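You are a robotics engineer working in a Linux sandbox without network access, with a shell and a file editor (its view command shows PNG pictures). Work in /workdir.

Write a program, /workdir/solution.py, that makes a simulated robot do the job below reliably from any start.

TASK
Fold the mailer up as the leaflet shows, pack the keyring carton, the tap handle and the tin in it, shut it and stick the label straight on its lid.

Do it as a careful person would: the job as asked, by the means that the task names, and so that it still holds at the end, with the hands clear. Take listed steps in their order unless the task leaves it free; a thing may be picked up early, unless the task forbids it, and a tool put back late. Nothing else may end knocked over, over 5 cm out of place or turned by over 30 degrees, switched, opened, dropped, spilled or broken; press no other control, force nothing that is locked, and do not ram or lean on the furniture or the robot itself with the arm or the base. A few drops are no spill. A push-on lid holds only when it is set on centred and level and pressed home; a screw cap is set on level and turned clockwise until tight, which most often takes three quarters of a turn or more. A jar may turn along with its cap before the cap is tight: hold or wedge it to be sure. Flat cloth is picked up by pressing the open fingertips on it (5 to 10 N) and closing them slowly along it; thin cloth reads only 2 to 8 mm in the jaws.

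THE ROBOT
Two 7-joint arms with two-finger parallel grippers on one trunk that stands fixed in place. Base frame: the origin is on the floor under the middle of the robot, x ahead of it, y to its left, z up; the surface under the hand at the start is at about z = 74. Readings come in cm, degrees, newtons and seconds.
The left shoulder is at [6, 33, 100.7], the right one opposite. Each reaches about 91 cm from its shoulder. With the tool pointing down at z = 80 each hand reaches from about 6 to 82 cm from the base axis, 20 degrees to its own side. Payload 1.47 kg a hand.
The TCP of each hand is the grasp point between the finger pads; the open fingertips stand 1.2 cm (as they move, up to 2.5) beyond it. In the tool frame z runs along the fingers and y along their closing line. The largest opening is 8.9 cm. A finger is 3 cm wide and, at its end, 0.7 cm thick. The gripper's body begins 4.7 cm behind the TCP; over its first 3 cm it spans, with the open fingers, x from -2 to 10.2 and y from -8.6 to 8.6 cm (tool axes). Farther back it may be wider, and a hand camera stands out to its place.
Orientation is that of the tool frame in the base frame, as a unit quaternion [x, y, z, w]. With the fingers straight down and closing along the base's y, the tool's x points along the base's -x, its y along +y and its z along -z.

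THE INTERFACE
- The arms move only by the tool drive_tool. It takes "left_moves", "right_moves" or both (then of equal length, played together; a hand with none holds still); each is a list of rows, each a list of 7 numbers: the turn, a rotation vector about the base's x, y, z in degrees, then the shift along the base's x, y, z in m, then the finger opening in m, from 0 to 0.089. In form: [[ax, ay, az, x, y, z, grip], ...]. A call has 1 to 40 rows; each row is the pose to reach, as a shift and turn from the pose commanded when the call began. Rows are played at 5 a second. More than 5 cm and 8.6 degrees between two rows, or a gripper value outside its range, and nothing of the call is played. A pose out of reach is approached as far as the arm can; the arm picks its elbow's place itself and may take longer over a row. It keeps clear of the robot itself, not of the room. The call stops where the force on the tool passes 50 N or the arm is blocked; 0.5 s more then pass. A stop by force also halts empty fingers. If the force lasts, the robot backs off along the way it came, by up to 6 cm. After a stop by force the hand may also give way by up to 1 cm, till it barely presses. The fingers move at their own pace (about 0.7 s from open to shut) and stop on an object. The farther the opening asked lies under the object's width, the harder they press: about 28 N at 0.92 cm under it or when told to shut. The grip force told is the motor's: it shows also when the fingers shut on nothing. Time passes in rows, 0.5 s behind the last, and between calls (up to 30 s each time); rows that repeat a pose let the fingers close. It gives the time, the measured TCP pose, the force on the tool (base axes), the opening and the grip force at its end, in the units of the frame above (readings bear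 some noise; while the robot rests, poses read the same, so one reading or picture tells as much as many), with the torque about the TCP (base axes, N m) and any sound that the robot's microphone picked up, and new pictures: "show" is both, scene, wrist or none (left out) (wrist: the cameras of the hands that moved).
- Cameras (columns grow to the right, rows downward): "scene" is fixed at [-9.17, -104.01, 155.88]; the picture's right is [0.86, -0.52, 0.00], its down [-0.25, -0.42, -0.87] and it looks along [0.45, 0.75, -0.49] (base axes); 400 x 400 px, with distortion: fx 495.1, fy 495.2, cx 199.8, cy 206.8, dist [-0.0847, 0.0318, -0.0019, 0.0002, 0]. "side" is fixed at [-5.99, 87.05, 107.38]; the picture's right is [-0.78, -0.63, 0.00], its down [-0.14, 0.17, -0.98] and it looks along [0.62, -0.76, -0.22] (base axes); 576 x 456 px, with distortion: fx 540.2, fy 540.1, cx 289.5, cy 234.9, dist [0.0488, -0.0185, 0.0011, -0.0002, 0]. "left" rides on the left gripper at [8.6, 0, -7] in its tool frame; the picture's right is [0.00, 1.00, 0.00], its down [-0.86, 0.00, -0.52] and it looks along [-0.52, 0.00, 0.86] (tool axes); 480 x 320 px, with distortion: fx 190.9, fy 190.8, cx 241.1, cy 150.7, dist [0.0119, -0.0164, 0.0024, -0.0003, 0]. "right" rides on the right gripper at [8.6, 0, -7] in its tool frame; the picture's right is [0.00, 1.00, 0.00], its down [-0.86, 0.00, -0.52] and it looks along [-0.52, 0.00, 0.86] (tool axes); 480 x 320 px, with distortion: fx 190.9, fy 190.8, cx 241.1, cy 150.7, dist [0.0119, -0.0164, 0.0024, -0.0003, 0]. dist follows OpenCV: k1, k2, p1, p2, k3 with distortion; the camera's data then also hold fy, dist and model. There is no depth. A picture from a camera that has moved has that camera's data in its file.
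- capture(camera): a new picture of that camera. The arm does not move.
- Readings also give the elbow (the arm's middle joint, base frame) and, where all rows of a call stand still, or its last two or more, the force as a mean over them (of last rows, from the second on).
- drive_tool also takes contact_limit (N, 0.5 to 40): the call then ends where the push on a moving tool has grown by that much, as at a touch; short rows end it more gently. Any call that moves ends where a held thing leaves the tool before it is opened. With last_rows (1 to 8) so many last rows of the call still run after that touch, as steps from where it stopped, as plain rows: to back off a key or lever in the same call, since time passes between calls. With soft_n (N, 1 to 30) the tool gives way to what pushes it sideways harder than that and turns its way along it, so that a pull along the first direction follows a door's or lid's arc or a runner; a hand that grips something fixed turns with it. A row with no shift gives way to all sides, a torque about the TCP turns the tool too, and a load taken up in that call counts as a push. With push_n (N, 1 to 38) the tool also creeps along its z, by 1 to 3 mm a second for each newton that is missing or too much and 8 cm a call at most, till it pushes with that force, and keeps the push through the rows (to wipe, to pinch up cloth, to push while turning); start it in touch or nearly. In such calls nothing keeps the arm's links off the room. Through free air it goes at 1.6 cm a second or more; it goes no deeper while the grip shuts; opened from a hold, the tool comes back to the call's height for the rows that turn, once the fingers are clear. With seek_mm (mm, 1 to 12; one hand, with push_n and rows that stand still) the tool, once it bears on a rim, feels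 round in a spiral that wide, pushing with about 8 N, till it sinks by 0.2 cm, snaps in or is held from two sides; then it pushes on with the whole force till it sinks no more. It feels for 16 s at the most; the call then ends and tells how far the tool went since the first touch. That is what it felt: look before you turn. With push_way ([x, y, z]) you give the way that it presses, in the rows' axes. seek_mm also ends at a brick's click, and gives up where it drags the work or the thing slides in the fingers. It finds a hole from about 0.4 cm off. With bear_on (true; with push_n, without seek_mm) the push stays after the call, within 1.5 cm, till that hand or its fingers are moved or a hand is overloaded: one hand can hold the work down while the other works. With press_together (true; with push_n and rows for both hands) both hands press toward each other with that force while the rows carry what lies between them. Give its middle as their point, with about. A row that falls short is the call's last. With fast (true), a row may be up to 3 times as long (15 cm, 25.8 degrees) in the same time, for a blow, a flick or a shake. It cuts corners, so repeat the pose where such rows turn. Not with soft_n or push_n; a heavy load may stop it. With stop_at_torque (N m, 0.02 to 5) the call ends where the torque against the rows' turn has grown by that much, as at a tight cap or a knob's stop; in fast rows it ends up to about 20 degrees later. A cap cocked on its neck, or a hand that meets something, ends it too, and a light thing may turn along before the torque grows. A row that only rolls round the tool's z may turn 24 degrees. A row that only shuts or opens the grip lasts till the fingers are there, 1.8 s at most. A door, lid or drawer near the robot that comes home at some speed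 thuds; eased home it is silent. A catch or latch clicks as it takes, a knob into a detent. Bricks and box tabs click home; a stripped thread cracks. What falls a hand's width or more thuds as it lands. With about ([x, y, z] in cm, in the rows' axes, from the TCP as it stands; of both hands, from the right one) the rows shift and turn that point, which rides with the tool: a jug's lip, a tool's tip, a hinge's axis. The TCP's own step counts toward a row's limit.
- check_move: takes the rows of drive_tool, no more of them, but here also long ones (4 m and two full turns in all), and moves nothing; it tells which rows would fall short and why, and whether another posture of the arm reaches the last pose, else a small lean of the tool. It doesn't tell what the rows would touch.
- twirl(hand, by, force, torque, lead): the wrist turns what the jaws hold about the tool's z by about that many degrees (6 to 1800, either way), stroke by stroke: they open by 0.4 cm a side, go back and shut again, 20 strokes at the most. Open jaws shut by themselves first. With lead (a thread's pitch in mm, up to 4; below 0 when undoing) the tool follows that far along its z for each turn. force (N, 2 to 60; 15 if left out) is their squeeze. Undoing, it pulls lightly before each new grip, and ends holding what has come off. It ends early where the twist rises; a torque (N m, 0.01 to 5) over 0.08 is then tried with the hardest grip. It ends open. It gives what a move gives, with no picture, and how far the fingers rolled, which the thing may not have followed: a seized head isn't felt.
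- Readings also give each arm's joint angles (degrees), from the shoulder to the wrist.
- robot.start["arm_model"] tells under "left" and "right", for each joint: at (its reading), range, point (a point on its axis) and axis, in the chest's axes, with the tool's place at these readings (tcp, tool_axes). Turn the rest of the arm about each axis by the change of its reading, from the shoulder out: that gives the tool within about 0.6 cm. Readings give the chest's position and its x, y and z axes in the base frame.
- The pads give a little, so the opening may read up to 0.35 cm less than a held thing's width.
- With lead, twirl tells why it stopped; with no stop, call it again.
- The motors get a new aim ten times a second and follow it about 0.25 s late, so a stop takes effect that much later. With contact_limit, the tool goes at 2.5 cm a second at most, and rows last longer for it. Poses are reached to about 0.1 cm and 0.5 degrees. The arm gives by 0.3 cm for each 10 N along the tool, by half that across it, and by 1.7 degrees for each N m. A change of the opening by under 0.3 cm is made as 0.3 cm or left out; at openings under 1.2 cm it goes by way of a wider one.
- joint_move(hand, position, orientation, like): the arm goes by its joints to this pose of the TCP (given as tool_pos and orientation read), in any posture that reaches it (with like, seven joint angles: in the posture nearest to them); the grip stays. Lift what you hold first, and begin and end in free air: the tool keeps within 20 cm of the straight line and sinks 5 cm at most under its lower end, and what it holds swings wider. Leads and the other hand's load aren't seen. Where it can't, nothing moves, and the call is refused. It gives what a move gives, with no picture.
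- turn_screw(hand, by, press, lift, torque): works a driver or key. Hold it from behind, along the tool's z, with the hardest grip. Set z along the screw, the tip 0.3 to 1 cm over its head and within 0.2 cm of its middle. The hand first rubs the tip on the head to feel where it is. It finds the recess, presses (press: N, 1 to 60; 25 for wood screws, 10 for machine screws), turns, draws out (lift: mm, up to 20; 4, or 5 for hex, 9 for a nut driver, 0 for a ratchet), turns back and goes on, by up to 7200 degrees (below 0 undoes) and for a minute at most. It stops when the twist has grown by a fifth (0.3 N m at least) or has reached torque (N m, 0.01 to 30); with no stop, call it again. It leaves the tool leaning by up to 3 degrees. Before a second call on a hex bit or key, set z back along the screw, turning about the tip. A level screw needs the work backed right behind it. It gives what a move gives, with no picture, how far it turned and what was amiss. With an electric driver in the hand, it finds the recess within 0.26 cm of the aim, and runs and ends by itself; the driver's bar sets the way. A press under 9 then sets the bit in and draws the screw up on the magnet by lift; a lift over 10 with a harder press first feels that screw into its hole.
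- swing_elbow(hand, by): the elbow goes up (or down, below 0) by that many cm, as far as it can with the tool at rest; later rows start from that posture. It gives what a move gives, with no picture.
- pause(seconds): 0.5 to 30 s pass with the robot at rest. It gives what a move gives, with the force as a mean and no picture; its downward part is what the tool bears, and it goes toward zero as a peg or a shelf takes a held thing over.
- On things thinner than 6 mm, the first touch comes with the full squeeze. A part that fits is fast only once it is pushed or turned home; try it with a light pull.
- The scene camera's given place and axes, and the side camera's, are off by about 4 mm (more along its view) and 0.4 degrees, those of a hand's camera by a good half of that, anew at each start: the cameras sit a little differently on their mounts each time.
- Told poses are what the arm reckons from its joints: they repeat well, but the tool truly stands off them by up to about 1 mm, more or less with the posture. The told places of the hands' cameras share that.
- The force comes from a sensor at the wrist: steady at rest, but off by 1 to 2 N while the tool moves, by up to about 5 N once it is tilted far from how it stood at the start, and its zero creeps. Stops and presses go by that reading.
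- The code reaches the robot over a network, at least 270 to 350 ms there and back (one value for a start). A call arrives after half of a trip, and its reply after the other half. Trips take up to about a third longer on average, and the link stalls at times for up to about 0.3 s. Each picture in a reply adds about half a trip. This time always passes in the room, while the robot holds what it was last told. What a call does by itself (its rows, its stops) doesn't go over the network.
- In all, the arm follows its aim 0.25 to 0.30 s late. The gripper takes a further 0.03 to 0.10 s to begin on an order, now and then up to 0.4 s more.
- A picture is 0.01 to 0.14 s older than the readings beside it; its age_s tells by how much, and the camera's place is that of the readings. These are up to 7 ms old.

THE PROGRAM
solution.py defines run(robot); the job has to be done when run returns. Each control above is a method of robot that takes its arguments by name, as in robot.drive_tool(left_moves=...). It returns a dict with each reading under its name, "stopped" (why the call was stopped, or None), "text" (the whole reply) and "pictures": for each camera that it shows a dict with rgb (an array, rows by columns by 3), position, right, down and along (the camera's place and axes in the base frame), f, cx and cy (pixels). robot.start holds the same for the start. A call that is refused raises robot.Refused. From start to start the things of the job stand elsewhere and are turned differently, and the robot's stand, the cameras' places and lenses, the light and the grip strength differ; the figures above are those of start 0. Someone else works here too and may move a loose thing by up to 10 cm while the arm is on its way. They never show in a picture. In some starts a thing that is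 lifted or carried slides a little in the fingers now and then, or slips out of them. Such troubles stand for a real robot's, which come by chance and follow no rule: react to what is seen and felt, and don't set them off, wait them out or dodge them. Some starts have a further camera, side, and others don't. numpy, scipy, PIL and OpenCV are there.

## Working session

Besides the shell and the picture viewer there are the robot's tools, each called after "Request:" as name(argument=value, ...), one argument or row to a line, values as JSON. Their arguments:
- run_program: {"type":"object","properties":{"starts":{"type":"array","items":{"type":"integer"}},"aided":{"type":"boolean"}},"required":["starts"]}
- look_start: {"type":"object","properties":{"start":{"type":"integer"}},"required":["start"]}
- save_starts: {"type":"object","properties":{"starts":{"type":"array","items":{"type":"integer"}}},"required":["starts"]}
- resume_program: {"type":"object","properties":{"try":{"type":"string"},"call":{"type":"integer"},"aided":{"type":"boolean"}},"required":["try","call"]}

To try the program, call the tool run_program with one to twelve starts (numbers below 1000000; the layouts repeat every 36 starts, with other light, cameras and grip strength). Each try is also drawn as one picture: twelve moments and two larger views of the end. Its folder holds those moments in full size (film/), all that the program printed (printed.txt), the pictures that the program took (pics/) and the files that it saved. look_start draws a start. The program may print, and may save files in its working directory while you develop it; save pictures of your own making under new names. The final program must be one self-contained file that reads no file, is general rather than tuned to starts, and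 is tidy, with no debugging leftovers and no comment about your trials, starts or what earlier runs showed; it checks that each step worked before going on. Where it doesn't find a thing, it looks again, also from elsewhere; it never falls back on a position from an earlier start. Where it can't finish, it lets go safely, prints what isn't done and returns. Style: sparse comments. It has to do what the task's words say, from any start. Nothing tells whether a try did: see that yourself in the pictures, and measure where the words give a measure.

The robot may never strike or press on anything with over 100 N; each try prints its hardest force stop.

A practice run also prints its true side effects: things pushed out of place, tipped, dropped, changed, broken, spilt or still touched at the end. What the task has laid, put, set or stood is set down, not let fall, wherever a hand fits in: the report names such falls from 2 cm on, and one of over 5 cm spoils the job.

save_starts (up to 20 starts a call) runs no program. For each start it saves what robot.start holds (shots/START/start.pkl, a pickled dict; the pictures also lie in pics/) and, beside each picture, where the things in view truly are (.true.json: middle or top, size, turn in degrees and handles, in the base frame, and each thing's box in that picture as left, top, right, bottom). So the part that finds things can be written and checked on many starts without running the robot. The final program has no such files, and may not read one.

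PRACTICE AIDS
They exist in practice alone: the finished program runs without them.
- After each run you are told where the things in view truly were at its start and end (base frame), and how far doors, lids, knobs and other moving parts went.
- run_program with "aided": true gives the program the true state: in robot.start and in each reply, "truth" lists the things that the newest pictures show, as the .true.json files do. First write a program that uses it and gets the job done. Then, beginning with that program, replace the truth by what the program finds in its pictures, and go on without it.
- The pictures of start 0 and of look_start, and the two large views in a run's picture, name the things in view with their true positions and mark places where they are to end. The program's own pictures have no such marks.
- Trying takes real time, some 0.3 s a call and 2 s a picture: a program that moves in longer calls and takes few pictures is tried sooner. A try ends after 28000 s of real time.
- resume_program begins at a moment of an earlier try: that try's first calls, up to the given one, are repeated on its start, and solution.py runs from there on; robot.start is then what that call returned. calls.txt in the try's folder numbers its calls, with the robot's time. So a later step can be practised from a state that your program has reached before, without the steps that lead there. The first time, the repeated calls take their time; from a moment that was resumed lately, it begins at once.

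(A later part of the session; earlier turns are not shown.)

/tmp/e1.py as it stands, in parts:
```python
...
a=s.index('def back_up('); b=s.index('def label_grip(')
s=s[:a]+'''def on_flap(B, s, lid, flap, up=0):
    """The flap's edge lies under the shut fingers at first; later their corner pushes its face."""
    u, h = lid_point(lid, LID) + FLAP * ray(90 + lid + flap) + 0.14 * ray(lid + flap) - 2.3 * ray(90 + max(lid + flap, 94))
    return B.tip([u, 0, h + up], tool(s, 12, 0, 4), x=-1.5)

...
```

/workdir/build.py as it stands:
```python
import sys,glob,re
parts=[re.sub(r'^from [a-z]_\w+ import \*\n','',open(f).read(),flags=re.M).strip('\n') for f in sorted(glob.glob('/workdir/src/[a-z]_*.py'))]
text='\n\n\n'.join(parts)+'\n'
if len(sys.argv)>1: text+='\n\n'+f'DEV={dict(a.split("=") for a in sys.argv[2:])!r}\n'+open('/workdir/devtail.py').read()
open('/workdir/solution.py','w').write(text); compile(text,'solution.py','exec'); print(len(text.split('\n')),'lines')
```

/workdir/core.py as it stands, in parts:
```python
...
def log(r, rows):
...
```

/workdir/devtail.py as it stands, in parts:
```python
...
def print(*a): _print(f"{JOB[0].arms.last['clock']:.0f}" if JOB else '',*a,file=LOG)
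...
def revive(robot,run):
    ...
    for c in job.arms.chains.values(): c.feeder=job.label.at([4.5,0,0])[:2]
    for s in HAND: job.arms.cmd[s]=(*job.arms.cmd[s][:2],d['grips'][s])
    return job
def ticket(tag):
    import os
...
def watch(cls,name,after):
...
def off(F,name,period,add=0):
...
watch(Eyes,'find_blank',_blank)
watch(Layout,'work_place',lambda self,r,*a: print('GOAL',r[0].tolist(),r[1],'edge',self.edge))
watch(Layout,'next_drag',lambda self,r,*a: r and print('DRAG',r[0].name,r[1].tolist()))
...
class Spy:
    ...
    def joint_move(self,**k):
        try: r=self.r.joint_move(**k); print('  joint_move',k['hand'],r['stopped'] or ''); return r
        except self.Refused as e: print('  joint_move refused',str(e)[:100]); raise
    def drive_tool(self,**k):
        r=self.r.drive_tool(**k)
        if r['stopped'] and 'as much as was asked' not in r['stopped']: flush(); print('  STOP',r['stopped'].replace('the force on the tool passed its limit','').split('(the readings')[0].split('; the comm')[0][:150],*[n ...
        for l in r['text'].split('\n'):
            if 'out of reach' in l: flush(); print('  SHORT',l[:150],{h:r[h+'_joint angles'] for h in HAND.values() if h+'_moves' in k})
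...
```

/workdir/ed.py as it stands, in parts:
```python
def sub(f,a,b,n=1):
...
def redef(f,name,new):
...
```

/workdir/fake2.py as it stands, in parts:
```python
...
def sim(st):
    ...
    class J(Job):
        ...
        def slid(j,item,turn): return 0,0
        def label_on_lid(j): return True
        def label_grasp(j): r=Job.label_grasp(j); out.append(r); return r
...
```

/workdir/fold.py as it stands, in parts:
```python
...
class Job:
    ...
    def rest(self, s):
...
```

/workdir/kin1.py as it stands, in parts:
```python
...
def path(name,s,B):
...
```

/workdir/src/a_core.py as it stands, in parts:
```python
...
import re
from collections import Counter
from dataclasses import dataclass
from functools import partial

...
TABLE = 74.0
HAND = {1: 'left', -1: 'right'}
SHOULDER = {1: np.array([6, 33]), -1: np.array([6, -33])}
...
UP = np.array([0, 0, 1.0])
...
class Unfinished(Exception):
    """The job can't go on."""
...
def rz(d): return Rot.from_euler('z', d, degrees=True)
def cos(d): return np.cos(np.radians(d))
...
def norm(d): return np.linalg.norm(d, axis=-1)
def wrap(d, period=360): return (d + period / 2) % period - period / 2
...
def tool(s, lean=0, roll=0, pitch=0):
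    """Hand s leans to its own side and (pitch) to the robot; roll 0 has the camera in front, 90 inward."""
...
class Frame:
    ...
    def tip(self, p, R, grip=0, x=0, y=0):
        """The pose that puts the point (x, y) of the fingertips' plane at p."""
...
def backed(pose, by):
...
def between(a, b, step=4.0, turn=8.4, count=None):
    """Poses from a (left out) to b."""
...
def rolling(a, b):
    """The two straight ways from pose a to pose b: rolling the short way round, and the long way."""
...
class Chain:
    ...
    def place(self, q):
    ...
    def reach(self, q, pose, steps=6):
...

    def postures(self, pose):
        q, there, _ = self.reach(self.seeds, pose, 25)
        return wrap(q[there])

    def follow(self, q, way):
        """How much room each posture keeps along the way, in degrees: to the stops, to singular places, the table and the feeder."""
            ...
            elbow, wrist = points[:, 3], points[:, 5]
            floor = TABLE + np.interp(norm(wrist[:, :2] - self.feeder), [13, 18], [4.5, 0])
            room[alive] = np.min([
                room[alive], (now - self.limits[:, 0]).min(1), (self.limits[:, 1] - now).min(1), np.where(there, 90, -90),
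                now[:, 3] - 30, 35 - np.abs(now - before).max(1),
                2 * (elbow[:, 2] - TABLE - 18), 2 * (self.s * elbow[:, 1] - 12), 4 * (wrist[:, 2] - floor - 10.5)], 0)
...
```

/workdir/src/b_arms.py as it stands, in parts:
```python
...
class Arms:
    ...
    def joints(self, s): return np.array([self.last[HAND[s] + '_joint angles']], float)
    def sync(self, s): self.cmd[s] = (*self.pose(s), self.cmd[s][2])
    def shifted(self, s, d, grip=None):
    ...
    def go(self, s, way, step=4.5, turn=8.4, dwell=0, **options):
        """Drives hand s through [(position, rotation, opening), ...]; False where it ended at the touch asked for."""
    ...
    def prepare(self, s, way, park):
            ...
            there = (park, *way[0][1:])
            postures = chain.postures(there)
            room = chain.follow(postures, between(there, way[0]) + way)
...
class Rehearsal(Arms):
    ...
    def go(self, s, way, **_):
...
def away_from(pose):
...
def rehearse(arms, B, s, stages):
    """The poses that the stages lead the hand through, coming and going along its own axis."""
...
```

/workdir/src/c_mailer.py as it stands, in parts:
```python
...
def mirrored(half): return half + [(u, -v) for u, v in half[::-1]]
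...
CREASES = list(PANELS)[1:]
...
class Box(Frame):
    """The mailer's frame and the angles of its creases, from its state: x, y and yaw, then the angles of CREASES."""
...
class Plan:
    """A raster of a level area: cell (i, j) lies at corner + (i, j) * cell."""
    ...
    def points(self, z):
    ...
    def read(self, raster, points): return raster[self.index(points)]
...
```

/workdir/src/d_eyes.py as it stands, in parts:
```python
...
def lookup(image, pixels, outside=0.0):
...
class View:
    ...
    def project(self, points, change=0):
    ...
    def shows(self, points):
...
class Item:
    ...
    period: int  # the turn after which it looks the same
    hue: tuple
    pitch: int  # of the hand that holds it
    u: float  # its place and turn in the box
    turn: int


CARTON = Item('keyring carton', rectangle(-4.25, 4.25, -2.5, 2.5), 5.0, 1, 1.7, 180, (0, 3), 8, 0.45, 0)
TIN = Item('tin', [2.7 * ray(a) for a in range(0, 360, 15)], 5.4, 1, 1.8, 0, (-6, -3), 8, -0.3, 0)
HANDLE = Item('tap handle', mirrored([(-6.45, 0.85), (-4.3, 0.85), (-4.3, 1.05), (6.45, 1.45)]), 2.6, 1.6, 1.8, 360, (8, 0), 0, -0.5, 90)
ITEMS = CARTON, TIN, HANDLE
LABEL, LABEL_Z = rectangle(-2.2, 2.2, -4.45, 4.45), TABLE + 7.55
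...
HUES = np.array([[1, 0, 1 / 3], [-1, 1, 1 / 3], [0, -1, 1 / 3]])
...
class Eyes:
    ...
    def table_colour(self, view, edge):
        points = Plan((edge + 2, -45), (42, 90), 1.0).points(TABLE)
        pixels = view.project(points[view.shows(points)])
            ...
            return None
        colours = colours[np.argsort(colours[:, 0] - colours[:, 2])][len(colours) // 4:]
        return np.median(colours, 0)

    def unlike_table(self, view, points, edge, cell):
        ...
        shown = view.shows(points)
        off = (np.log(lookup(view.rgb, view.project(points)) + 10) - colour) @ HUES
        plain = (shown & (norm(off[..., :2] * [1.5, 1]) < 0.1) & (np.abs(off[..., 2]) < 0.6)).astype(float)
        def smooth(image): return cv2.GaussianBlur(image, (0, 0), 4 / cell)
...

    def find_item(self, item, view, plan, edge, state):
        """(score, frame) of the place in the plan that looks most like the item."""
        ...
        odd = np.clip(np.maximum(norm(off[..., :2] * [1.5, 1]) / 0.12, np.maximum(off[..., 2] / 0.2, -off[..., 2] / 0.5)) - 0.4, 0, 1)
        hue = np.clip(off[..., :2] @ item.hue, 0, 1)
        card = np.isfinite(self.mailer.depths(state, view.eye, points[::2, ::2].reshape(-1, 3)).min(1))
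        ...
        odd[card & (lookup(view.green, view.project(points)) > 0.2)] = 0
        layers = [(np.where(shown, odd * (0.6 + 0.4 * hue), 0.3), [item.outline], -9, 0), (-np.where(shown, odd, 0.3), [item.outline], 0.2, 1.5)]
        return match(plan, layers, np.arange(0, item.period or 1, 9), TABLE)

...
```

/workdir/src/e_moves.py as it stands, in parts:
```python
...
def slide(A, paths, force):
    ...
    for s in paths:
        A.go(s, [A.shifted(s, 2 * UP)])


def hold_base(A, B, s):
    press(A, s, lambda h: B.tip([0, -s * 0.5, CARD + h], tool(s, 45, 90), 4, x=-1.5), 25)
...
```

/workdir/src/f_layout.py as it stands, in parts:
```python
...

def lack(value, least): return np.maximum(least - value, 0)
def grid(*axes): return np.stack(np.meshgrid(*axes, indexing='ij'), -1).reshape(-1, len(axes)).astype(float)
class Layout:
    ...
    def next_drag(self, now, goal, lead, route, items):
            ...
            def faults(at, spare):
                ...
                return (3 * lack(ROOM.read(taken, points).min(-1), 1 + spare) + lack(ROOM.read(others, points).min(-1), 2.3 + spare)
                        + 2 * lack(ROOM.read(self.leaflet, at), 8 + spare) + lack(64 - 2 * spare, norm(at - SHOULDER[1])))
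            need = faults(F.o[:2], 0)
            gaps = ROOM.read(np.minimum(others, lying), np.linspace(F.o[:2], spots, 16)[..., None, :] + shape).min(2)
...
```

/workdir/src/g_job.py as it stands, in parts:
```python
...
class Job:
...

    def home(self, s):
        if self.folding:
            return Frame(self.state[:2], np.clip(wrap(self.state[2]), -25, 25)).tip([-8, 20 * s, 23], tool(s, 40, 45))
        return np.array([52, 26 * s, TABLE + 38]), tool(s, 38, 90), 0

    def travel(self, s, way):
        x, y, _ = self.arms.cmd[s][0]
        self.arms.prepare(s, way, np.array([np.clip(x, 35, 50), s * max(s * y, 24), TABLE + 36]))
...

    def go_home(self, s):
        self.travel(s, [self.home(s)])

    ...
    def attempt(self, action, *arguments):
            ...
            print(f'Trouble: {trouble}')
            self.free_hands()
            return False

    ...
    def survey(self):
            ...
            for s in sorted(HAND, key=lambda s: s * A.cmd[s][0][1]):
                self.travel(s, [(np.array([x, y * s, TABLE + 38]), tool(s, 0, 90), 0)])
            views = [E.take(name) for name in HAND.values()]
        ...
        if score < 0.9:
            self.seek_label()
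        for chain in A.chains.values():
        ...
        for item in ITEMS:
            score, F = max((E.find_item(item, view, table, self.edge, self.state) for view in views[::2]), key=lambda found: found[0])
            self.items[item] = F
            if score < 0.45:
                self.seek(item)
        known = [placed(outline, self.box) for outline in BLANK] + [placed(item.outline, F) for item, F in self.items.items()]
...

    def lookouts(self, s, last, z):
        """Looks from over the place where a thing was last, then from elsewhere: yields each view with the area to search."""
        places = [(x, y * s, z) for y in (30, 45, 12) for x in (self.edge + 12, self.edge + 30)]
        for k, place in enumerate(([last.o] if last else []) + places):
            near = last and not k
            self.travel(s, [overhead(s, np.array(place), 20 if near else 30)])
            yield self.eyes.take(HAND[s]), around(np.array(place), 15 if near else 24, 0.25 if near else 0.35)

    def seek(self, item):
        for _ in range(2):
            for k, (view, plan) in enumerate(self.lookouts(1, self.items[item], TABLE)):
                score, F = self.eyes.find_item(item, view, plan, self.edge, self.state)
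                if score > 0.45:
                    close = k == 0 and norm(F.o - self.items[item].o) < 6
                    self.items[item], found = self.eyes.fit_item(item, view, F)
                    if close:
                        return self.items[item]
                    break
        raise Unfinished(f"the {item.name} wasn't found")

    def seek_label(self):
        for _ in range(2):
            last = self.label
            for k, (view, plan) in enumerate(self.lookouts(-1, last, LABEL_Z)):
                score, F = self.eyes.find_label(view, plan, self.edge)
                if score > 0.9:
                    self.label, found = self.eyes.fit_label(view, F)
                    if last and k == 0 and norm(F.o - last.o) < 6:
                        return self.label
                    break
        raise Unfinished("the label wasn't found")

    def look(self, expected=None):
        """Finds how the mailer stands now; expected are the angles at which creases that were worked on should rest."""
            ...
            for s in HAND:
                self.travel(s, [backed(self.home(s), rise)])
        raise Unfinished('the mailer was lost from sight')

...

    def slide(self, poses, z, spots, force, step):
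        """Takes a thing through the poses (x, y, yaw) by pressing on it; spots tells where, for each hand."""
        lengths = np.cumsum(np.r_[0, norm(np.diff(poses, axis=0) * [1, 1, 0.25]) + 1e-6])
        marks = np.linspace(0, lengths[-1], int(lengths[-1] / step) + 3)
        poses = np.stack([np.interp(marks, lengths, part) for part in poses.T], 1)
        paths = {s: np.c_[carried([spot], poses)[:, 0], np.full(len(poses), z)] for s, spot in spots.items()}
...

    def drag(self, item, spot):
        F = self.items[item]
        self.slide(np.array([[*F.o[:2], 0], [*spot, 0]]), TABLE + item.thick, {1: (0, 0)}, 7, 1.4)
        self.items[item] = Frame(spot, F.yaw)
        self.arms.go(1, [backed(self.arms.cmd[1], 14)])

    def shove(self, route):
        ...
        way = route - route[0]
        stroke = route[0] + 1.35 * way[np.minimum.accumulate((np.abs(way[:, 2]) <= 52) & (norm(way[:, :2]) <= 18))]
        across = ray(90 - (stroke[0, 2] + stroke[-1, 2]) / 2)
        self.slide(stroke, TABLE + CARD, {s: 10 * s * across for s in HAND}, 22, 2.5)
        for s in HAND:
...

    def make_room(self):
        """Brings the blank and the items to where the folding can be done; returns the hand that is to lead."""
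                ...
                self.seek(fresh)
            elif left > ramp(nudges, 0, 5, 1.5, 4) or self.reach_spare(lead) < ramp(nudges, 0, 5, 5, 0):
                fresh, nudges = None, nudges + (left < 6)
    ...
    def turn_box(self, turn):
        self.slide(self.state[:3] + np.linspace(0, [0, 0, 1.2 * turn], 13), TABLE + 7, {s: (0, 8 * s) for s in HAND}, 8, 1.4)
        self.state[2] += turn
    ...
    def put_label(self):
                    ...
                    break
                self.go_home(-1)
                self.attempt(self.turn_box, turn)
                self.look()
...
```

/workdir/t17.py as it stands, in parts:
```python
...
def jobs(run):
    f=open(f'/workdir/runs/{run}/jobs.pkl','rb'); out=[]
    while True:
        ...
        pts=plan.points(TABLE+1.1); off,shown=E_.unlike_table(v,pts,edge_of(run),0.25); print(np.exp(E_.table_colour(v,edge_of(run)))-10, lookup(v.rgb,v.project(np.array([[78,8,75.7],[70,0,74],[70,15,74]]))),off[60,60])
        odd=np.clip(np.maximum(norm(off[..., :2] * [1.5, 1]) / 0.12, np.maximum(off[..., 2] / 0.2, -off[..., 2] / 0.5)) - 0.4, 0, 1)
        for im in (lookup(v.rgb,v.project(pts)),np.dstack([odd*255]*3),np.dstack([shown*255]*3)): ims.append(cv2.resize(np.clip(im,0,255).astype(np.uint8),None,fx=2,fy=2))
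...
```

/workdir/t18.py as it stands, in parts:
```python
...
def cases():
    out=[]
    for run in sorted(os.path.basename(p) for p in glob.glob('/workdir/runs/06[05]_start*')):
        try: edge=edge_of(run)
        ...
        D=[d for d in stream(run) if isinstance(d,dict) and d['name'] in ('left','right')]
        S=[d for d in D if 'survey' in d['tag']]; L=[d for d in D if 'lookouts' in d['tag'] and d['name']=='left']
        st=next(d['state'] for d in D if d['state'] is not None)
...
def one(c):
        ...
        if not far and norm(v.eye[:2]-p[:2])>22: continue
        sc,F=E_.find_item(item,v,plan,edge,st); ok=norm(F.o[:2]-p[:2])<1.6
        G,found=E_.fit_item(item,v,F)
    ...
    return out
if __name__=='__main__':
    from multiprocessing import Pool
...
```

```bash
cd /workdir && cp -r src keep/v065
cat > /tmp/e.py <<'E'
import sys; sys.path.insert(0,'/workdir')
from ed import *
sub('a',"[13, 18], [4.5, 0])","[13, 19], [6, 0])")
sub('a',"now[:, 3] - 30, 35","now[:, 3] - 30, 2 * (168 - now[:, 3]), 35")
sub('a',"""        q, there, _ = self.reach(self.seeds, pose, 25)
        return wrap(q[there])""","""        q, there, points = self.reach(self.seeds, pose, 25)
        return wrap(q[there & (points[:, 3, 2] > elbow)])""")
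sub('a',"def postures(self, pose):","def postures(self, pose, elbow=0):")
redef('b','prepare','''
    def lead_in(self, s, way):
        """The better of the two straight ways to the way's first pose, and the room that the arm keeps through both."""
        leads = rolling(self.cmd[s], way[0])
        rooms = [self.chains[s].follow(self.joints(s), lead + way)[0] for lead in leads]
        pick = int(rooms[0] + 3 < min(rooms[1], 10))
        return leads[pick], rooms[pick]

    def change_posture(self, s, pose, joints):
        with suppress(Trouble):
            self.go(s, [self.shifted(s, UP * max(TABLE + 31 - self.cmd[s][0][2], 0), pose[2])])
        with suppress(self.robot.Refused):
            self.last = self.robot.joint_move(hand=HAND[s], position=pose[0].tolist(), orientation=pose[1].as_quat().tolist(),
                                              like=joints.tolist())
            self.sync(s)

    def prepare(self, s, way, park):
        """Brings the hand, which is in free air, to the way's first pose, in a posture from which the arm can follow the rest.

        The posture is changed, where that is needed, at park; joint moves end only in postures with a high elbow.
        """
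        if norm(self.pose(s)[0] - self.cmd[s][0]) > 0.25:
            self.sync(s)  # a push leaves the robot's aim off the measured pose
        chain, there = self.chains[s], (park, *way[0][1:])
        lead, room = self.lead_in(s, way)
        if room < 6:
            postures = chain.postures(there, TABLE + 38.5)
            rooms = chain.follow(postures, between(there, way[0]) + way)
            merits = np.minimum(rooms, 16) - 0.02 * np.abs(postures - self.joints(s)).sum(1)
            for _ in range(4):
                hopeful = np.flatnonzero(rooms > room + 3)
                if room >= 6 or not len(hopeful):
                    break
                best = hopeful[merits[hopeful].argmax()]
                rooms[np.abs(postures - postures[best]).max(1) < 15] = -np.inf
                self.change_posture(s, there, postures[best])
                lead, room = self.lead_in(s, way)
        self.go(s, lead)
''')
sub('a',"from collections import Counter\n","from collections import Counter\nfrom contextlib import suppress\n")
sub('e',"A.go(s, [A.shifted(s, 2 * UP)])\n\n\ndef hold_base","A.go(s, [A.shifted(s, 3.5 * UP)])\n\n\ndef hold_base")
redef('f','work_place','''
    def faults(self, poses, lead, spare):
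        """By how much the blank's poses (x, y, yaw) lack the room for the folding, with that much to spare."""
        rests = carried(mirrored([(-5.15, 9.33), (-4.3, 19.5), (-2.7, 25.5)]), poses)[..., 0].min(1) - self.edge
        front = carried([(-13.5, 2 * lead), (-13.5, 6 * lead)], poses)[..., 0] - self.edge
        gaps = [rests, ROOM.read(self.fixed, carried(self.blank, poses)).min(1), poses[:, 0] - 38.5, 55.5 - poses[:, 0],
                ABOUT.read(self.tall[lead], seen_from(poses, self.feeder)).min(1),
                66.6 - norm(carried([(21.2, 9.9 * lead)], poses)[:, 0] - SHOULDER[lead])]
        astride = np.minimum(lack(front.min(1), 1 + spare), lack(-front.max(1), 1 + spare))
        return sum(lack(gap, spare) for gap in gaps) + 0.5 * astride + 0.3 * lack(25, np.abs(wrap(poses[:, 2])))

    def work_places(self, now, items):
        """Poses for the folding, each with the hand that is to raise the back wall; the best first."""
        poses = np.r_[[now], grid(range(40, 55), np.arange(-9, 25, 1.5), range(-25, 26, 5))]
        x, y, yaw = poses.T
        usual = 0.1 * np.abs(x - 45) + 0.01 * (y - 2) ** 2 + 0.004 * wrap(yaw) ** 2 + 1.5 * (np.arange(len(poses)) > 0)
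        costs = []
        for lead in HAND:
            crowded = sum(ABOUT.read(self.low[lead], seen_from(poses, self.outline(item, F))).min(1) < 1.5 for item, F in items.items())
            costs.append(4 * self.faults(poses, lead, 1.5) + 0.7 * self.faults(poses, lead, 3.5) + usual + 0.7 * crowded)
        sides, places = np.unravel_index(np.argsort(costs, axis=None)[:200], np.shape(costs))
        return [(costs[side][k], poses[k], list(HAND)[side]) for side, k in zip(sides, places)]
''')
sub('f',"+ lack(64 - 2 * spare, norm(at - SHOULDER[1])))","+ lack(64 - 2 * spare, norm(at - SHOULDER[1]))\n                        + spare * 0.3 * lack(norm(at - SHOULDER[1]), 36))")
redef('g','make_room','''
    def room_at(self, pose, lead):
        """The room of the arms in the most awkward stages, if the blank lies at the pose; it creeps away as it is worked on."""
        B = Box(np.r_[pose + [0.7, 0, 0], np.zeros(len(CREASES))])
        return min(self.room_for(s, stage, frame=B) for s, stage in ((lead, lift_back), (-1, fold_back_ear), (-1, hold_side)))

    def work_place(self, layout):
        """The pose for the folding, the hand that is to lead, and the arms' room there."""
        tried, best = [], (np.inf,)
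        for cost, pose, lead in layout.work_places(self.state[:3], self.items):
            if cost < best[0] and len(tried) < 12 and all(apart(pose, other) > 2 or lead != s for other, s in tried):
                tried.append((pose, lead))
                room = self.room_at(pose, lead)
                best = min(best, (cost + 0.5 * np.clip(9 - room, 0, 20), pose, lead, room), key=lambda choice: choice[0])
        return best[1:]

    def make_room(self):
        """Brings the blank and the items to where the folding can be done; returns the hand that is to lead."""
        layout = self.survey()
        goal, lead, room = self.work_place(layout)
        drags, nudges, fresh, there = 0, 0, None, False
        for _ in range(36):
            now = self.state[:3].copy()
            if not there and apart(now, goal) < 5:
                faults = layout.faults(np.array([now, goal]), lead, 0.8)
                there = nudges > 3 or (faults[0] < faults[1] + 0.1 and self.room_at(now, lead) > min(room, 7) - 2)
            goal = now if there else goal
            route = layout.route(now, goal, self.items)
            drag = layout.next_drag(now, goal, lead, route, self.items) if drags < 9 else None
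            if drag:
                if fresh is drag[0]:
                    drags += 1
                    self.attempt(self.drag, *drag)
                fresh = drag[0]
                self.seek(fresh)
            elif there:
                self.state[2] = wrap(self.state[2])
                return lead
            else:
                fresh, nudges = None, nudges + (apart(now, goal) < 5)
                self.free_hands()
                self.attempt(self.shove, route)
                self.find_blank()
        raise Unfinished("the mailer couldn't be brought within reach")
''')
redef('g','reach_spare','    #GONE')
sub('g',"    #GONE\n\n","")
sub('f',"def lack(value, least)","def apart(a, b): return norm(np.r_[a[:2] - b[:2], 0.28 * wrap(a[2] - b[2])])\ndef lack(value, least)")
sub('g',"""        marks = np.linspace(0, lengths[-1], int(lengths[-1] / step) + 3)
""","""        marks = lengths[-1] * (1 - cos(np.linspace(0, 180, min(int(lengths[-1] / 0.9) + 8, 40)))) / 2
""")
sub('g',"def slide(self, poses, z, spots, force, step):","def slide(self, poses, z, spots, force):")
sub('g',"{1: (0, 0)}, 7, 1.4)","{1: (0, 0)}, 7)")
sub('g',"for s in HAND}, 22, 2.5)","for s in HAND}, 22)")
sub('g',"for s in HAND}, 8, 1.4)","for s in HAND}, 8)")
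sub('g',"self.arms.go(1, [backed(self.arms.cmd[1], 14)])","self.arms.go(1, away_from(self.arms.cmd[1]))")
sub('g',"stroke = route[0] + 1.35 * way[","more = 1.35 + 0.5 / max(apart(route[0], route[-1]), 1)\n        stroke = route[0] + more * way[")
sub('g',"""        for s in HAND:
            self.go_home(s)
        self.find_blank()""","""        self.free_hands()
        self.find_blank()""")
sub('g',"""            for s in HAND:
                self.go_home(s)
            views +=""","""            self.free_hands()
            views +=""")
sub('g',"self.travel(s, [(np.array([x, y * s, TABLE + 38]), tool(s, 0, 90), 0)])","self.move(s, (np.array([x, y * s, TABLE + 38]), tool(s, 0, 90), 0))")
sub('g',"self.travel(s, [backed(self.home(s), rise)])","self.move(s, backed(self.home(s), rise))")
sub('g',"                self.go_home(-1)\n                self.attempt(self.turn_box","                self.free_hands()\n                self.attempt(self.turn_box")
sub('g',"""    def go_home(self, s):""","""    def move(self, s, pose):
        return self.attempt(self.travel, s, [pose])

    def go_home(self, s):""")
redef('g','lookouts','''
    def lookouts(self, s, last, z):
        """Looks from over the place where a thing was last, then from elsewhere: yields each view with the area to search."""
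        near = [(last.o + shift, last.o, 20, 15) for shift in ([0, 0, 0], [-7, 5 * s, 4])]
        far = [np.array([x, y * s, z]) for y in (30, 45, 12) for x in (self.edge + 12, self.edge + 30)]
        for over, middle, height, radius in near + [(place, place, 30, 24) for place in far]:
            pose = overhead(s, over, height)
            if s * (pose[0] - self.arms.cmd[-s][0])[1] < 26:
                self.move(-s, (np.array([45, -42 * s, TABLE + 38]), tool(-s, 20, 90), 0))
            if self.move(s, pose):
                yield self.eyes.take(HAND[s]), around(middle, radius, radius / 60)
''')
redef('g','seek','''
    def seek(self, item):
        for retry in range(3):
            for k, (view, plan) in enumerate(self.lookouts(1, self.items[item], TABLE)):
                score, F = self.eyes.find_item(item, view, plan, self.edge, self.state, self.label)
                if score > item.least:
                    close = k < 2 and norm(F.o - self.items[item].o) < 6
                    self.items[item] = self.eyes.fit_item(item, view, F)[0]
                    if close or retry == 2:
                        return
                    break
        raise Unfinished(f"the {item.name} wasn't found")
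''')
redef('g','seek_label','''
    def seek_label(self):
        for retry in range(3):
            for k, (view, plan) in enumerate(self.lookouts(-1, self.label, LABEL_Z)):
                score, F = self.eyes.find_label(view, plan, self.edge)
                if score > 0.9:
                    close = k < 2 and norm(F.o - self.label.o) < 6
                    self.label = self.eyes.fit_label(view, F)[0]
                    if close or retry == 2:
                        return
                    break
        raise Unfinished("the label wasn't found")
''')
sub('g',"E.find_item(item, view, table, self.edge, self.state)","E.find_item(item, view, table, self.edge, self.state, self.label)")
sub('g',"            if score < 0.45:\n                self.seek(item)","            if score < item.least + 0.1:\n                self.seek(item)")
sub('d',"def find_item(self, item, view, plan, edge, state):","def find_item(self, item, view, plan, edge, state, label):")
sub('d',"        layers = [(np.where(shown, odd * (0.6","        shown &= norm(points[..., :2] - label.at([5, 0, 0])[:2]) > 13\n        layers = [(np.where(shown, odd * (0.6")
sub('d',"    hue: tuple\n","    hue: tuple\n    least: float  # the score from which it counts as seen\n")
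sub('d',"180, (0, 3), 8","180, (0, 3), 0.42, 8"); sub('d',"(-6, -3), 8","(-6, -3), 0.55, 8"); sub('d',"(8, 0), 0,","(8, 0), 0.45, 0,")
sub('d',"np.maximum(off[..., 2] / 0.2, -off[..., 2] / 0.5)) - 0.4","np.maximum(off[..., 2] / 0.14, -off[..., 2] / 0.5)) - 0.4")
sub('t18.py',"plan,edge,st)","plan,edge,st,Frame((50,-90),0))")
sub('devtail.py',"watch(Layout,'work_place',lambda self,r,*a: print('GOAL',r[0].tolist(),r[1],'edge',self.edge))","watch(Job,'work_place',lambda self,r,*a: print('GOAL',r[0].tolist(),r[1],f'room {r[2]:.0f}','edge',self.edge))")
sub('devtail.py',"print('  joint_move',k['hand'],r['stopped'] or '')","d=np.abs(np.array(r[k['hand']+'_joint angles'])-k['like']).max(); print('  joint_move',k['hand'],r['stopped'] or (f'off{d:.0f}' if d>6 else ''))")
sub('devtail.py',"for h in HAND.values()])\n        for l","for h in HAND.values()],*[np.round(r[h+'_joint angles']).astype(int).tolist() for h in HAND.values() if 'left the tool' not in r['stopped'] and h in r['stopped'][:40]])\n        for l")
E
python3 /tmp/e.py && python3 build.py dev look=0 items=0 pics=1 && python3 t18.py
```

```text
1959 lines
keyring carton far 31 score [0.53 0.55 0.61 0.69] found [0.43 0.45 0.51] err [0.31 0.67] [1.03 7.68] wrong []
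keyring carton near 86 score [0.39 0.48 0.65 0.74] found [0.28 0.3  0.57] err [0.26 0.62] [0.75 8.42] wrong []
tin far 31 score [0.77 0.79 0.83 0.86] found [0.54 0.54 0.96] err [0.3  0.75] [0. 0.] wrong []
tin near 99 score [0.77 0.82 0.87 0.9 ] found [0.29 0.37 0.83] err [0.21 0.92] [0. 0.] wrong [('0_start9', 118, np.float32(0.18))]
tap handle far 30 score [0.65 0.7  0.75 0.78] found [0.96 0.96 0.98] err [0.21 0.54] [0.34 0.9 ] wrong []
tap handle near 87 score [0.55 0.63 0.76 0.79] found [0.79 0.85 0.93] err [0.2  0.37] [0.36 1.09] wrong []
```

```bash
cd /workdir && python3 - <<'E'
from ed import *
sub('d',"""        off = (np.log(lookup(view.rgb, view.project(points)) + 10) - colour) @ HUES
""","""        seen = lookup(view.rgb, view.project(points))
        glare = 8 * np.maximum(seen[..., 1:2] - 247, 0)
        off = (np.log(seen + glare + 10) - colour) @ HUES
""")
E
python3 t18.py | cut -c1-120; cat t15.py | head -30; time python3 fake2.py 12 18 19 2>&1 | cut -c1-300
```

```text
keyring carton far 31 score [0.51 0.52 0.61 0.69] found [0.43 0.45 0.51] err [0.31 0.67] [1.03 7.68] wrong []
keyring carton near 86 score [0.39 0.47 0.64 0.74] found [0.28 0.3  0.57] err [0.26 0.62] [0.75 8.42] wrong []
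tin far 31 score [0.77 0.79 0.83 0.86] found [0.54 0.54 0.96] err [0.3  0.75] [0. 0.] wrong []
tin near 99 score [0.77 0.82 0.87 0.9 ] found [0.29 0.37 0.83] err [0.21 0.92] [0. 0.] wrong [('0_start9', 118, np.float
tap handle far 30 score [0.65 0.7  0.75 0.78] found [0.96 0.96 0.98] err [0.21 0.54] [0.34 0.9 ] wrong []
tap handle near 87 score [0.55 0.63 0.76 0.79] found [0.79 0.85 0.93] err [0.2  0.37] [0.36 1.09] wrong []
from fake2 import *
B,I,L,xe=layout(9); R=Fake(9); j=Job(R); lay=Layout(j.arms,xe,L,t5.leaflet(9,B,I))
items={CARTON:Frame((66.1,46.3),99),TIN:Frame((54.8,52.4),0),HANDLE:Frame((56.3,45),31)}
now=np.array([51.2,16.2,4.5]); goal=np.array([51,16.5,5.])
for k in range(6):
    d=lay.next_drag(now,goal,1,lay.route(now,goal,items),items)
    if not d: break
    print(d[0].name,d[1]); items[d[0]]=Frame(d[1],items[d[0]].yaw)
12 T855 jm19 cpu21 S (15, 0) {'fold_back_earL': (3, 'j4'), 'fold_wingL': (-6, 'j4'), 'finishL': (-4, 'j4')}
18 T902 jm35 cpu18 S (0, 0) {'hold_sideR': (-1, 'j5'), 'let_goR': (1, 'j5')}
19 T906 jm18 cpu26 S (45, 20) (45, 0) {}
real	1m5.396s
user	1m4.841s
sys	0m0.520s
```

```bash
cd /workdir && cat > /tmp/a.py <<'E'
import sys; sys.path.insert(0,'/workdir')
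from t18 import *
for c in C:
    if c[0]=='065_start13' or c[0]=='065_start5':
        print([(x[0][:3],x[6],round(float(x[3]),2)) for x in one(c) if x[0][0]=='k'],end=' ')
low=[(x[5],x[6],round(float(x[3]),2)) for c in C for x in one(c) if x[0][0]=='k' and x[3]<0.5]; print(low)
ims=[]
for run,t,_ in low[:6]:
    _,edge,d,st=[c for c in C if c[0]==run and int(c[2]['clock'])==t][0]; v=views_of([d])[0]; plan=around(np.array(d['truth']['keyring carton']['centre']),10,0.25)
    pts=plan.points(TABLE+1.1); off,shown=E_.unlike_table(v,pts,edge,0.25)
    odd=np.clip(np.maximum(norm(off[..., :2] * [1.5, 1]) / 0.12, np.maximum(off[..., 2] / 0.14, -off[..., 2] / 0.5)) - 0.4, 0, 1)
    for im in (lookup(v.rgb,v.project(pts)),np.dstack([odd*255]*3)): ims.append(cv2.resize(np.clip(im,0,255).astype(np.uint8),None,fx=2,fy=2))
sheet(ims,6)
E
python3 /tmp/a.py
```

```text
[] [('key', 16, 0.51)] [] [] [('key', 48, 0.4)] [] [] [] [] [] [('key', 11, 0.6)] [] [] [] [('key', 674, 0.72)] [] [] [('060_start17', 44, 0.39), ('060_start35', 17, 0.4), ('060_start7', 651, 0.46), ('060_start9', 118, 0.39), ('065_start13', 48, 0.4)]
```

View /tmp/m.png

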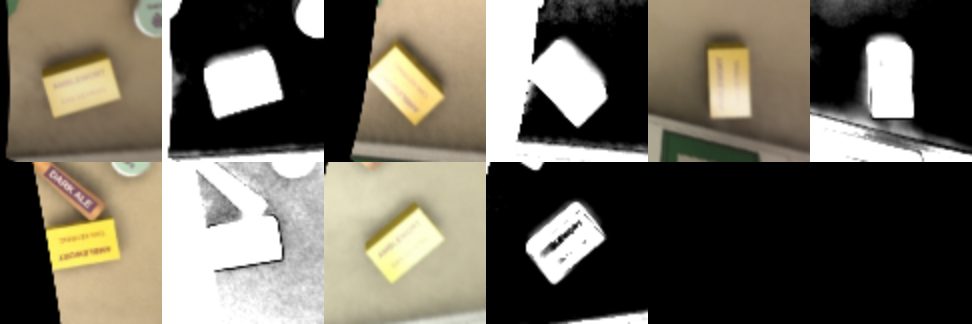

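```bash
cd /workdir && python3 - <<'E'
from ed import *
sub('d',"off[..., :2] @ item.hue","off @ item.hue")
sub('d',"(0, 3), 0.42","(0, 3, 1.5), 0.45"); sub('d',"(-6, -3), 0.55","(-6, -3, 0), 0.55"); sub('d',"(8, 0), 0.45","(8, 0, 0), 0.45")
sub('d',"[item.outline], 0.2, 1.5)]","[item.outline], 0.4, 1.7)]")
sub('d',"Plan((edge + 2, -45), (42, 90), 1.0)","Plan((edge + 2, -55), (38, 110), 1.0)")
sub('d',"""        colours = colours[np.argsort(colours[:, 0] - colours[:, 2])][len(colours) // 4:]
        return np.median(colours, 0)""","""        warmth = colours[:, 0] - colours[:, 2]
        return np.median(colours[np.abs(warmth - np.percentile(warmth, 75)) < 0.1], 0)""")
E
python3 t18.py | cut -c1-190; cat > t19.py <<'E'
"""false scores with the item painted out + label scores"""
from t18 import *
def false(c):
    run,edge,d,st=c; v=views_of([d])[0]; out=[]
    L=jobs(run)[0]['label'] if os.path.exists(f'/workdir/runs/{run}/jobs.pkl') else None
    if L is None: return []
    L=Frame(L[0],L[1],L[0][2]); shows=v.shows
    for item in ITEMS:
        t=d['truth'].get(item.name)
        if not t: continue
        p=np.array(t['centre']); v.shows=lambda P: shows(P)&(norm(P[...,:2]-p[:2])>9)
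        sc,F=E_.find_item(item,v,Plan((edge,-65),(55,130),0.4),edge,st,L); out.append((item.name,round(float(sc),2),run,int(d['clock']),F.o[:2].round().tolist()))
    v.shows=shows
    if 'survey' in d['tag'] and d['name']=='right': pass
    return out
if __name__=='__main__':
    from multiprocessing import Pool
    cv2.setNumThreads(1); R=sum(Pool(2).map(false,C[::2]),[])
    for item in ITEMS: print(item.name,sorted([r[1:] for r in R if r[0]==item.name],reverse=True)[:4])
    sc=[]
    for run in sorted(set(c[0] for c in C)):
        D=[d for d in stream(run) if isinstance(d,dict) and d['name']=='right' and 'label' in d['truth'] and ('survey' in d['tag'] or 'lookouts' in d['tag'])]
        e=edge_of(run); sc.append([round(float(E_.find_label(views_of([d])[0],around(np.array(d['truth']['label']['centre']),15,.25),e)[0]),2) for d in D[:1]+D[2:3]])
    print(sc)
E
python3 t19.py
```

```text
keyring carton far 31 score [0.72 0.77 0.86 0.88] found [0.39 0.44 0.54] err [0.31 0.9 ] [0.85 7.68] wrong []
keyring carton near 86 score [0.66 0.73 0.83 0.89] found [0.28 0.3  0.58] err [0.26 0.62] [0.75 7.15] wrong []
tin far 31 score [0.77 0.79 0.86 0.89] found [0.54 0.54 0.96] err [0.3  0.75] [0. 0.] wrong []
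tin near 99 score [0.82 0.86 0.92 0.95] found [0.29 0.38 0.83] err [0.2  0.89] [0. 0.] wrong []
tap handle far 30 score [0.75 0.8  0.86 0.9 ] found [0.96 0.96 0.98] err [0.21 0.52] [0.32 0.9 ] wrong []
tap handle near 87 score [0.61 0.74 0.85 0.87] found [0.79 0.85 0.93] err [0.2  0.37] [0.35 1.09] wrong []
keyring carton [(0.42, '065_start6', 11, [82.0, 27.0]), (0.39, '065_start15', 42, [35.0, 31.0]), (0.39, '060_start24', 599, [47.0, 35.0]), (0.38, '065_start2', 701, [34.0, 46.0])]
tin [(0.52, '065_start11', 22, [70.0, -27.0]), (0.45, '060_start9', 94, [98.0, 56.0]), (0.44, '060_start14', 105, [56.0, 54.0]), (0.43, '065_start2', 701, [64.0, 39.0])]
tap handle [(0.39, '065_start5', 25, [47.0, 39.0]), (0.39, '060_start1', 36, [54.0, 44.0]), (0.37, '060_start9', 94, [68.0, 45.0]), (0.37, '060_start0', 6, [63.0, 19.0])]
[[1.39], [1.35], [1.1], [1.46], [1.45], [1.43], [1.37], [0.67], [1.31], [1.35], [0.81, 0.96], [1.38], [1.41, 1.4], [1.41, 1.39], [1.29, 1.4], [1.26], [1.43, 1.4], [1.36], [1.02, 1.39], [1.44], [1.38, 1.44], [1.28, 1.3], [1.31, 1.36], [1.38, 1.4]]
```

```bash
cd /workdir && python3 - <<'E'
from ed import *
sub('d',"    least: float  # the score from which it counts as seen\n","")
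sub('d',", 1.5), 0.45,",", 1.5),"); sub('d',", 0), 0.55,",", 0),"); sub('d',"(8, 0, 0), 0.45,","(8, 0, 0),")
sub('g',"score > item.least:","score > 0.56:"); sub('g',"score < item.least + 0.1:","score < 0.7:")
sub('g',"if score > 0.9:","if score > 0.75:")
E
cat > /tmp/a.py <<'E'
import sys; sys.path.insert(0,'/workdir')
from t18 import *
runs=sorted(set(c[0] for c in C)); ims=[]
for run in (runs[7],runs[10]):
    D=[d for d in stream(run) if isinstance(d,dict) and d['name']=='right' and 'label' in d['truth'] and ('survey' in d['tag'] or 'lookouts' in d['tag'])]
    for d in D[:3]: ims.append(text(d['pic']['rgb'].copy(),run+' %.0f'%d['clock']))
sheet(ims,3)
E
python3 /tmp/a.py; python3 build.py dev look=0 items=0 pics=1; (time python3 fake2.py 0 1 2 3 4 5 6 7 8 9 10 11 13 14 15 16 17 > /tmp/f1.txt 2>&1 & python3 fake2.py 20 21 22 23 24 25 26 27 28 29 30 31 32 33 34 35 > /tmp/f2.txt 2>&1; wait) 2>&1 | tail -3; cat /tmp/f1.txt /tmp/f2.txt | cut -c1-220
```

```text
1960 lines
real	5m52.055s
user	5m45.165s
sys	0m3.909s
0 T937 jm27 cpu27 S (30, 20) (30, 0) {'change_postureR': (-6, 'j4'), 'fold_back_earR': (-5, 'j5'), 'fold_front_earR': (-3, 'fast'), 'fold_wingR': (3, 'ey'), 'travel<ready<beginR': (-12, 'j4'), 'finishR': (-5, 'j4')}
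1 T853 jm18 cpu20 S (0, 0) {'fold_wingL': (-37, 'j5'), 'finishL': (-10, 'j7'), 'change_postureL': (-9, 'j7')}
2 T883 jm32 cpu26 S (0, 0) {'hold_baseR': (2, 'ey'), 'change_postureL': (3, 'j6'), 'fold_back_earR': (-9, 'wz'), 'finishR': (-2, 'ez'), 'hold_frontR': (2, 'ey'), 'fold_wingL': (-3, 'ey'), 'travel<ready<beginR': (-19, 'j4
3 T852 jm17 cpu18 S (30, 0) {}
4 T836 jm24 cpu24 S (15, 0) {'fold_back_earL': (-6, 'j4'), 'lift_sideL': (-6, 'j4'), 'finishL': (-1, 'fast')}
5 T863 jm32 cpu21 S (0, 0) {'travel<ready<beginR': (-11, 'j4'), 'fold_back_earR': (0, 'j6'), 'beginR': (-1, 'j4'), 'fold_front_earR': (-3, 'j4'), 'fold_wingL': (2, 'j4'), 'finishR': (-7, 'j4'), 'change_postureR': (-7, 'j
6 T859 jm16 cpu16 S (30, 0) {}
7 T870 jm17 cpu27 S (45, 20) (45, 0) {'fold_wingL': (3, 'fast')}
8 T878 jm22 cpu19 S (15, 0) {'beginL': (-5, 'fast'), 'fold_wingL': (-32, 'j5'), 'finishL': (-8, 'j7'), 'change_postureL': (-7, 'j7')}
9 T978 jm15 cpu19 S S S S (30, 0) {}
10 T900 jm31 cpu19 S (15, 0) {'lift_frontL': (2, 'j4'), 'finishL': (3, 'j4'), 'travel<ready<beginR': (-8, 'j4'), 'fold_back_earR': (3, 'j6'), 'stowL': (-40, 'j7'), 'let_goL': (-41, 'j7'), 'change_postureL': (-41, 'j7'), 
11 T848 jm16 cpu17 S (0, 0) {'finishL': (-3, 'j7'), 'change_postureL': (-2, 'j7')}
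13 T869 jm17 cpu15 S (15, 0) {}
14 T930 jm17 cpu20 S S S (15, 0) {'fold_wingR': (-26, 'j5'), 'finishR': (-13, 'j7'), 'change_postureR': (-12, 'j7')}
15 T906 jm24 cpu20 S (15, 0) {'travel<ready<beginR': (-4, 'j4')}
16 T894 jm27 cpu21 S (0, 0) {'lift_frontL': (3, 'ey'), 'fold_back_earL': (-2, 'j7'), 'finishL': (-3, 'j7'), 'change_postureL': (-90, 'reach'), 'travel<ready<beginL': (-1, 'j6'), 'beginL': (3, 'ey'), 'lift_sideL': (0, 'j4
17 T1023 jm23 cpu24 S S S (30, 0) {'fold_wingL': (2, 'j4'), 'beginR': (-90, 'reach'), 'smooth_labelR': (-10, 'ey'), 'finishR': (-5, 'ey'), 'change_postureR': (-3, 'ey')}
20 T873 jm23 cpu22 S (30, 20) (30, 0) {}
21 T923 jm20 cpu20 S S (30, 0) {'finishL': (1, 'fast')}
22 T833 jm17 cpu17 S (15, 0) {'let_goR': (2, 'fast')}
23 T845 jm17 cpu19 S (15, 0) {'finishR': (0, 'fast'), 'change_postureR': (-2, 'j4')}
24 T789 jm17 cpu16 (30, 0) {'let_goR': (3, 'fast')}
25 T905 jm25 cpu23 S (30, 20) (30, 0) {'travel<ready<beginL': (2, 'j6')}
26 T865 jm20 cpu18 S (30, 0) {'fold_wingL': (-2, 'ey'), 'change_postureL': (3, 'ey'), 'beginR': (-7, 'str'), 'smooth_labelR': (1, 'ey')}
27 T896 jm21 cpu17 S (30, 0) {'stowL': (-1, 'ey'), 'let_goL': (1, 'j7'), 'change_postureL': (0, 'j7')}
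28 T901 jm17 cpu21 S S (30, 0) {'travel<ready<beginL': (2, 'j6'), 'change_postureL': (-5, 'j6')}
29 T919 jm25 cpu21 S (45, 40) (45, 0) {}
30 T847 jm19 cpu15 S (30, 0) {'fold_wingL': (-25, 'j5'), 'finishL': (-16, 'j7'), 'change_postureL': (-15, 'j7'), 'finishR': (-14, 'j4'), 'change_postureR': (-11, 'j4')}
31 T934 jm23 cpu18 S S (30, 20) (30, 0) {'fold_wingL': (-1, 'j4'), 'finishL': (-1, 'j4')}
32 T821 jm21 cpu14 S (0, 0) {'fold_back_earL': (3, 'j4'), 'beginL': (0, 'j5'), 'fold_wingL': (0, 'j5')}
33 T848 jm20 cpu15 S (15, 0) {}
34 T814 jm21 cpu18 S (15, 0) {}
35 T920 jm25 cpu20 S (88, 60) (88, 0) {'fold_wingR': (1, 'fast')}
```

View /tmp/m.png

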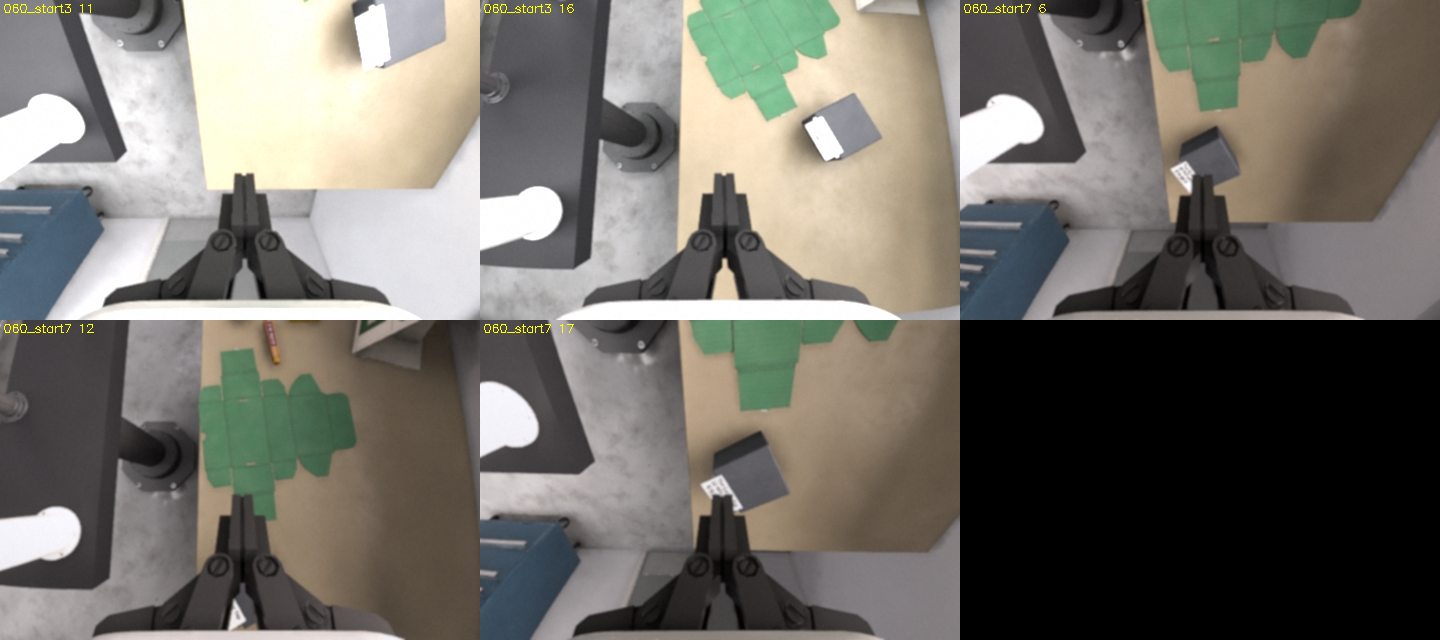

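```bash
cd /workdir && python3 - <<'E'
from ed import *
sub('a',"""        q, there, points = self.reach(self.seeds, pose, 25)
        return wrap(q[there & (points[:, 3, 2] > elbow)])""","""        q, there, _ = self.reach(self.seeds, pose, 25)
        return wrap(q[there])""")
sub('a',"def postures(self, pose, elbow=0):","def postures(self, pose):")
sub('b',"chain.postures(there, TABLE + 38.5)","chain.postures(there)")
sub('b',"; joint moves end only in postures with a high elbow.",".")
sub('b',"""like=joints.tolist())
            self.sync(s)""","""like=joints.tolist())
            wanted, reached = self.chains[s].place(np.r_[[joints], self.joints(s)])[2][:, 3, 2]
            if wanted < reached - 1.5:
                self.last = self.robot.swing_elbow(hand=HAND[s], by=float(wanted - reached))
            self.sync(s)""")
sub('f',"66.6 - norm(carried([(21.2, 9.9 * lead)], poses)[:, 0] - SHOULDER[lead])]","2 * (65.8 - norm(carried([(21.2, 9.9 * lead)], poses)[:, 0] - SHOULDER[lead]))]")
sub('f',"0.1 * np.abs(x - 45)","0.025 * (x - 46) ** 2")
redef('g','home','''
    def home(self, s):
        if not self.folding:
            return np.array([52, 26 * s, TABLE + 38]), tool(s, 38, 90), 0
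        p, R, grip = Frame(self.state[:2], np.clip(wrap(self.state[2]), -25, 25)).tip([-8, 20 * s, 23], tool(s, 40, 45))
        return np.r_[max(p[0], 35), p[1:]], R, grip
''')
sub('devtail.py',"    def drive_tool(self,**k):","    def swing_elbow(self,**k):\n        r=self.r.swing_elbow(**k); print('  swing',k['hand'],f\"{k['by']:.0f}\",r['stopped'] or ''); return r\n    def drive_tool(self,**k):")
sub('fake2.py',"        def label_on_lid","        def work_place(j,l): r=Job.work_place(j,l); out.append(f'{r[0].round().tolist()}{r[1]}r{r[2]:.0f}'.replace('.0','').replace(' ','')); return r\n        def label_on_lid")
E
cat > exp2.py <<'E'
job=Job(robot); A=job.arms; s=-1; c=A.chains[s]
np.set_printoptions(precision=0,suppress=True,linewidth=170)
B=Box(np.r_[47.5,5.5,-17,np.zeros(16)]); job.state=np.r_[47.5,5.5,-17,np.zeros(16)]; job.folding=True
A.go(1,[A.shifted(1,np.array([0,12,5.]))])
home=job.home(s); park=np.array([35,-24,110.])
for stage in (fold_front_ear,fold_wing,fold_flap):
    way=rehearse(A,B,s,[stage]); there=(park,*way[0][1:]); P=c.postures(there); room=c.follow(P,way); ez=c.place(P)[2][:,3,2]
    for k in [k for k in np.argsort(-room) if ez[k]<110][:16:4]:
        A.change_posture(s,there,P[k]); print('like',P[k],round(ez[k]),'got',A.joints(s)[0],A.last['right_elbow'])
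        w=between(there,(there[0]+[8,6,-10],there[1]*rz(25),0)); q=A.joints(s)
        for p in w: q=c.reach(q,p)[0]
        try: A.go(s,w)
        except Trouble as t: print(t)
        print('   pred',q[0],'got',A.joints(s)[0])
E
python3 build.py dev look=0 items=0 resume=exp2.py
```

```text
1966 lines
```

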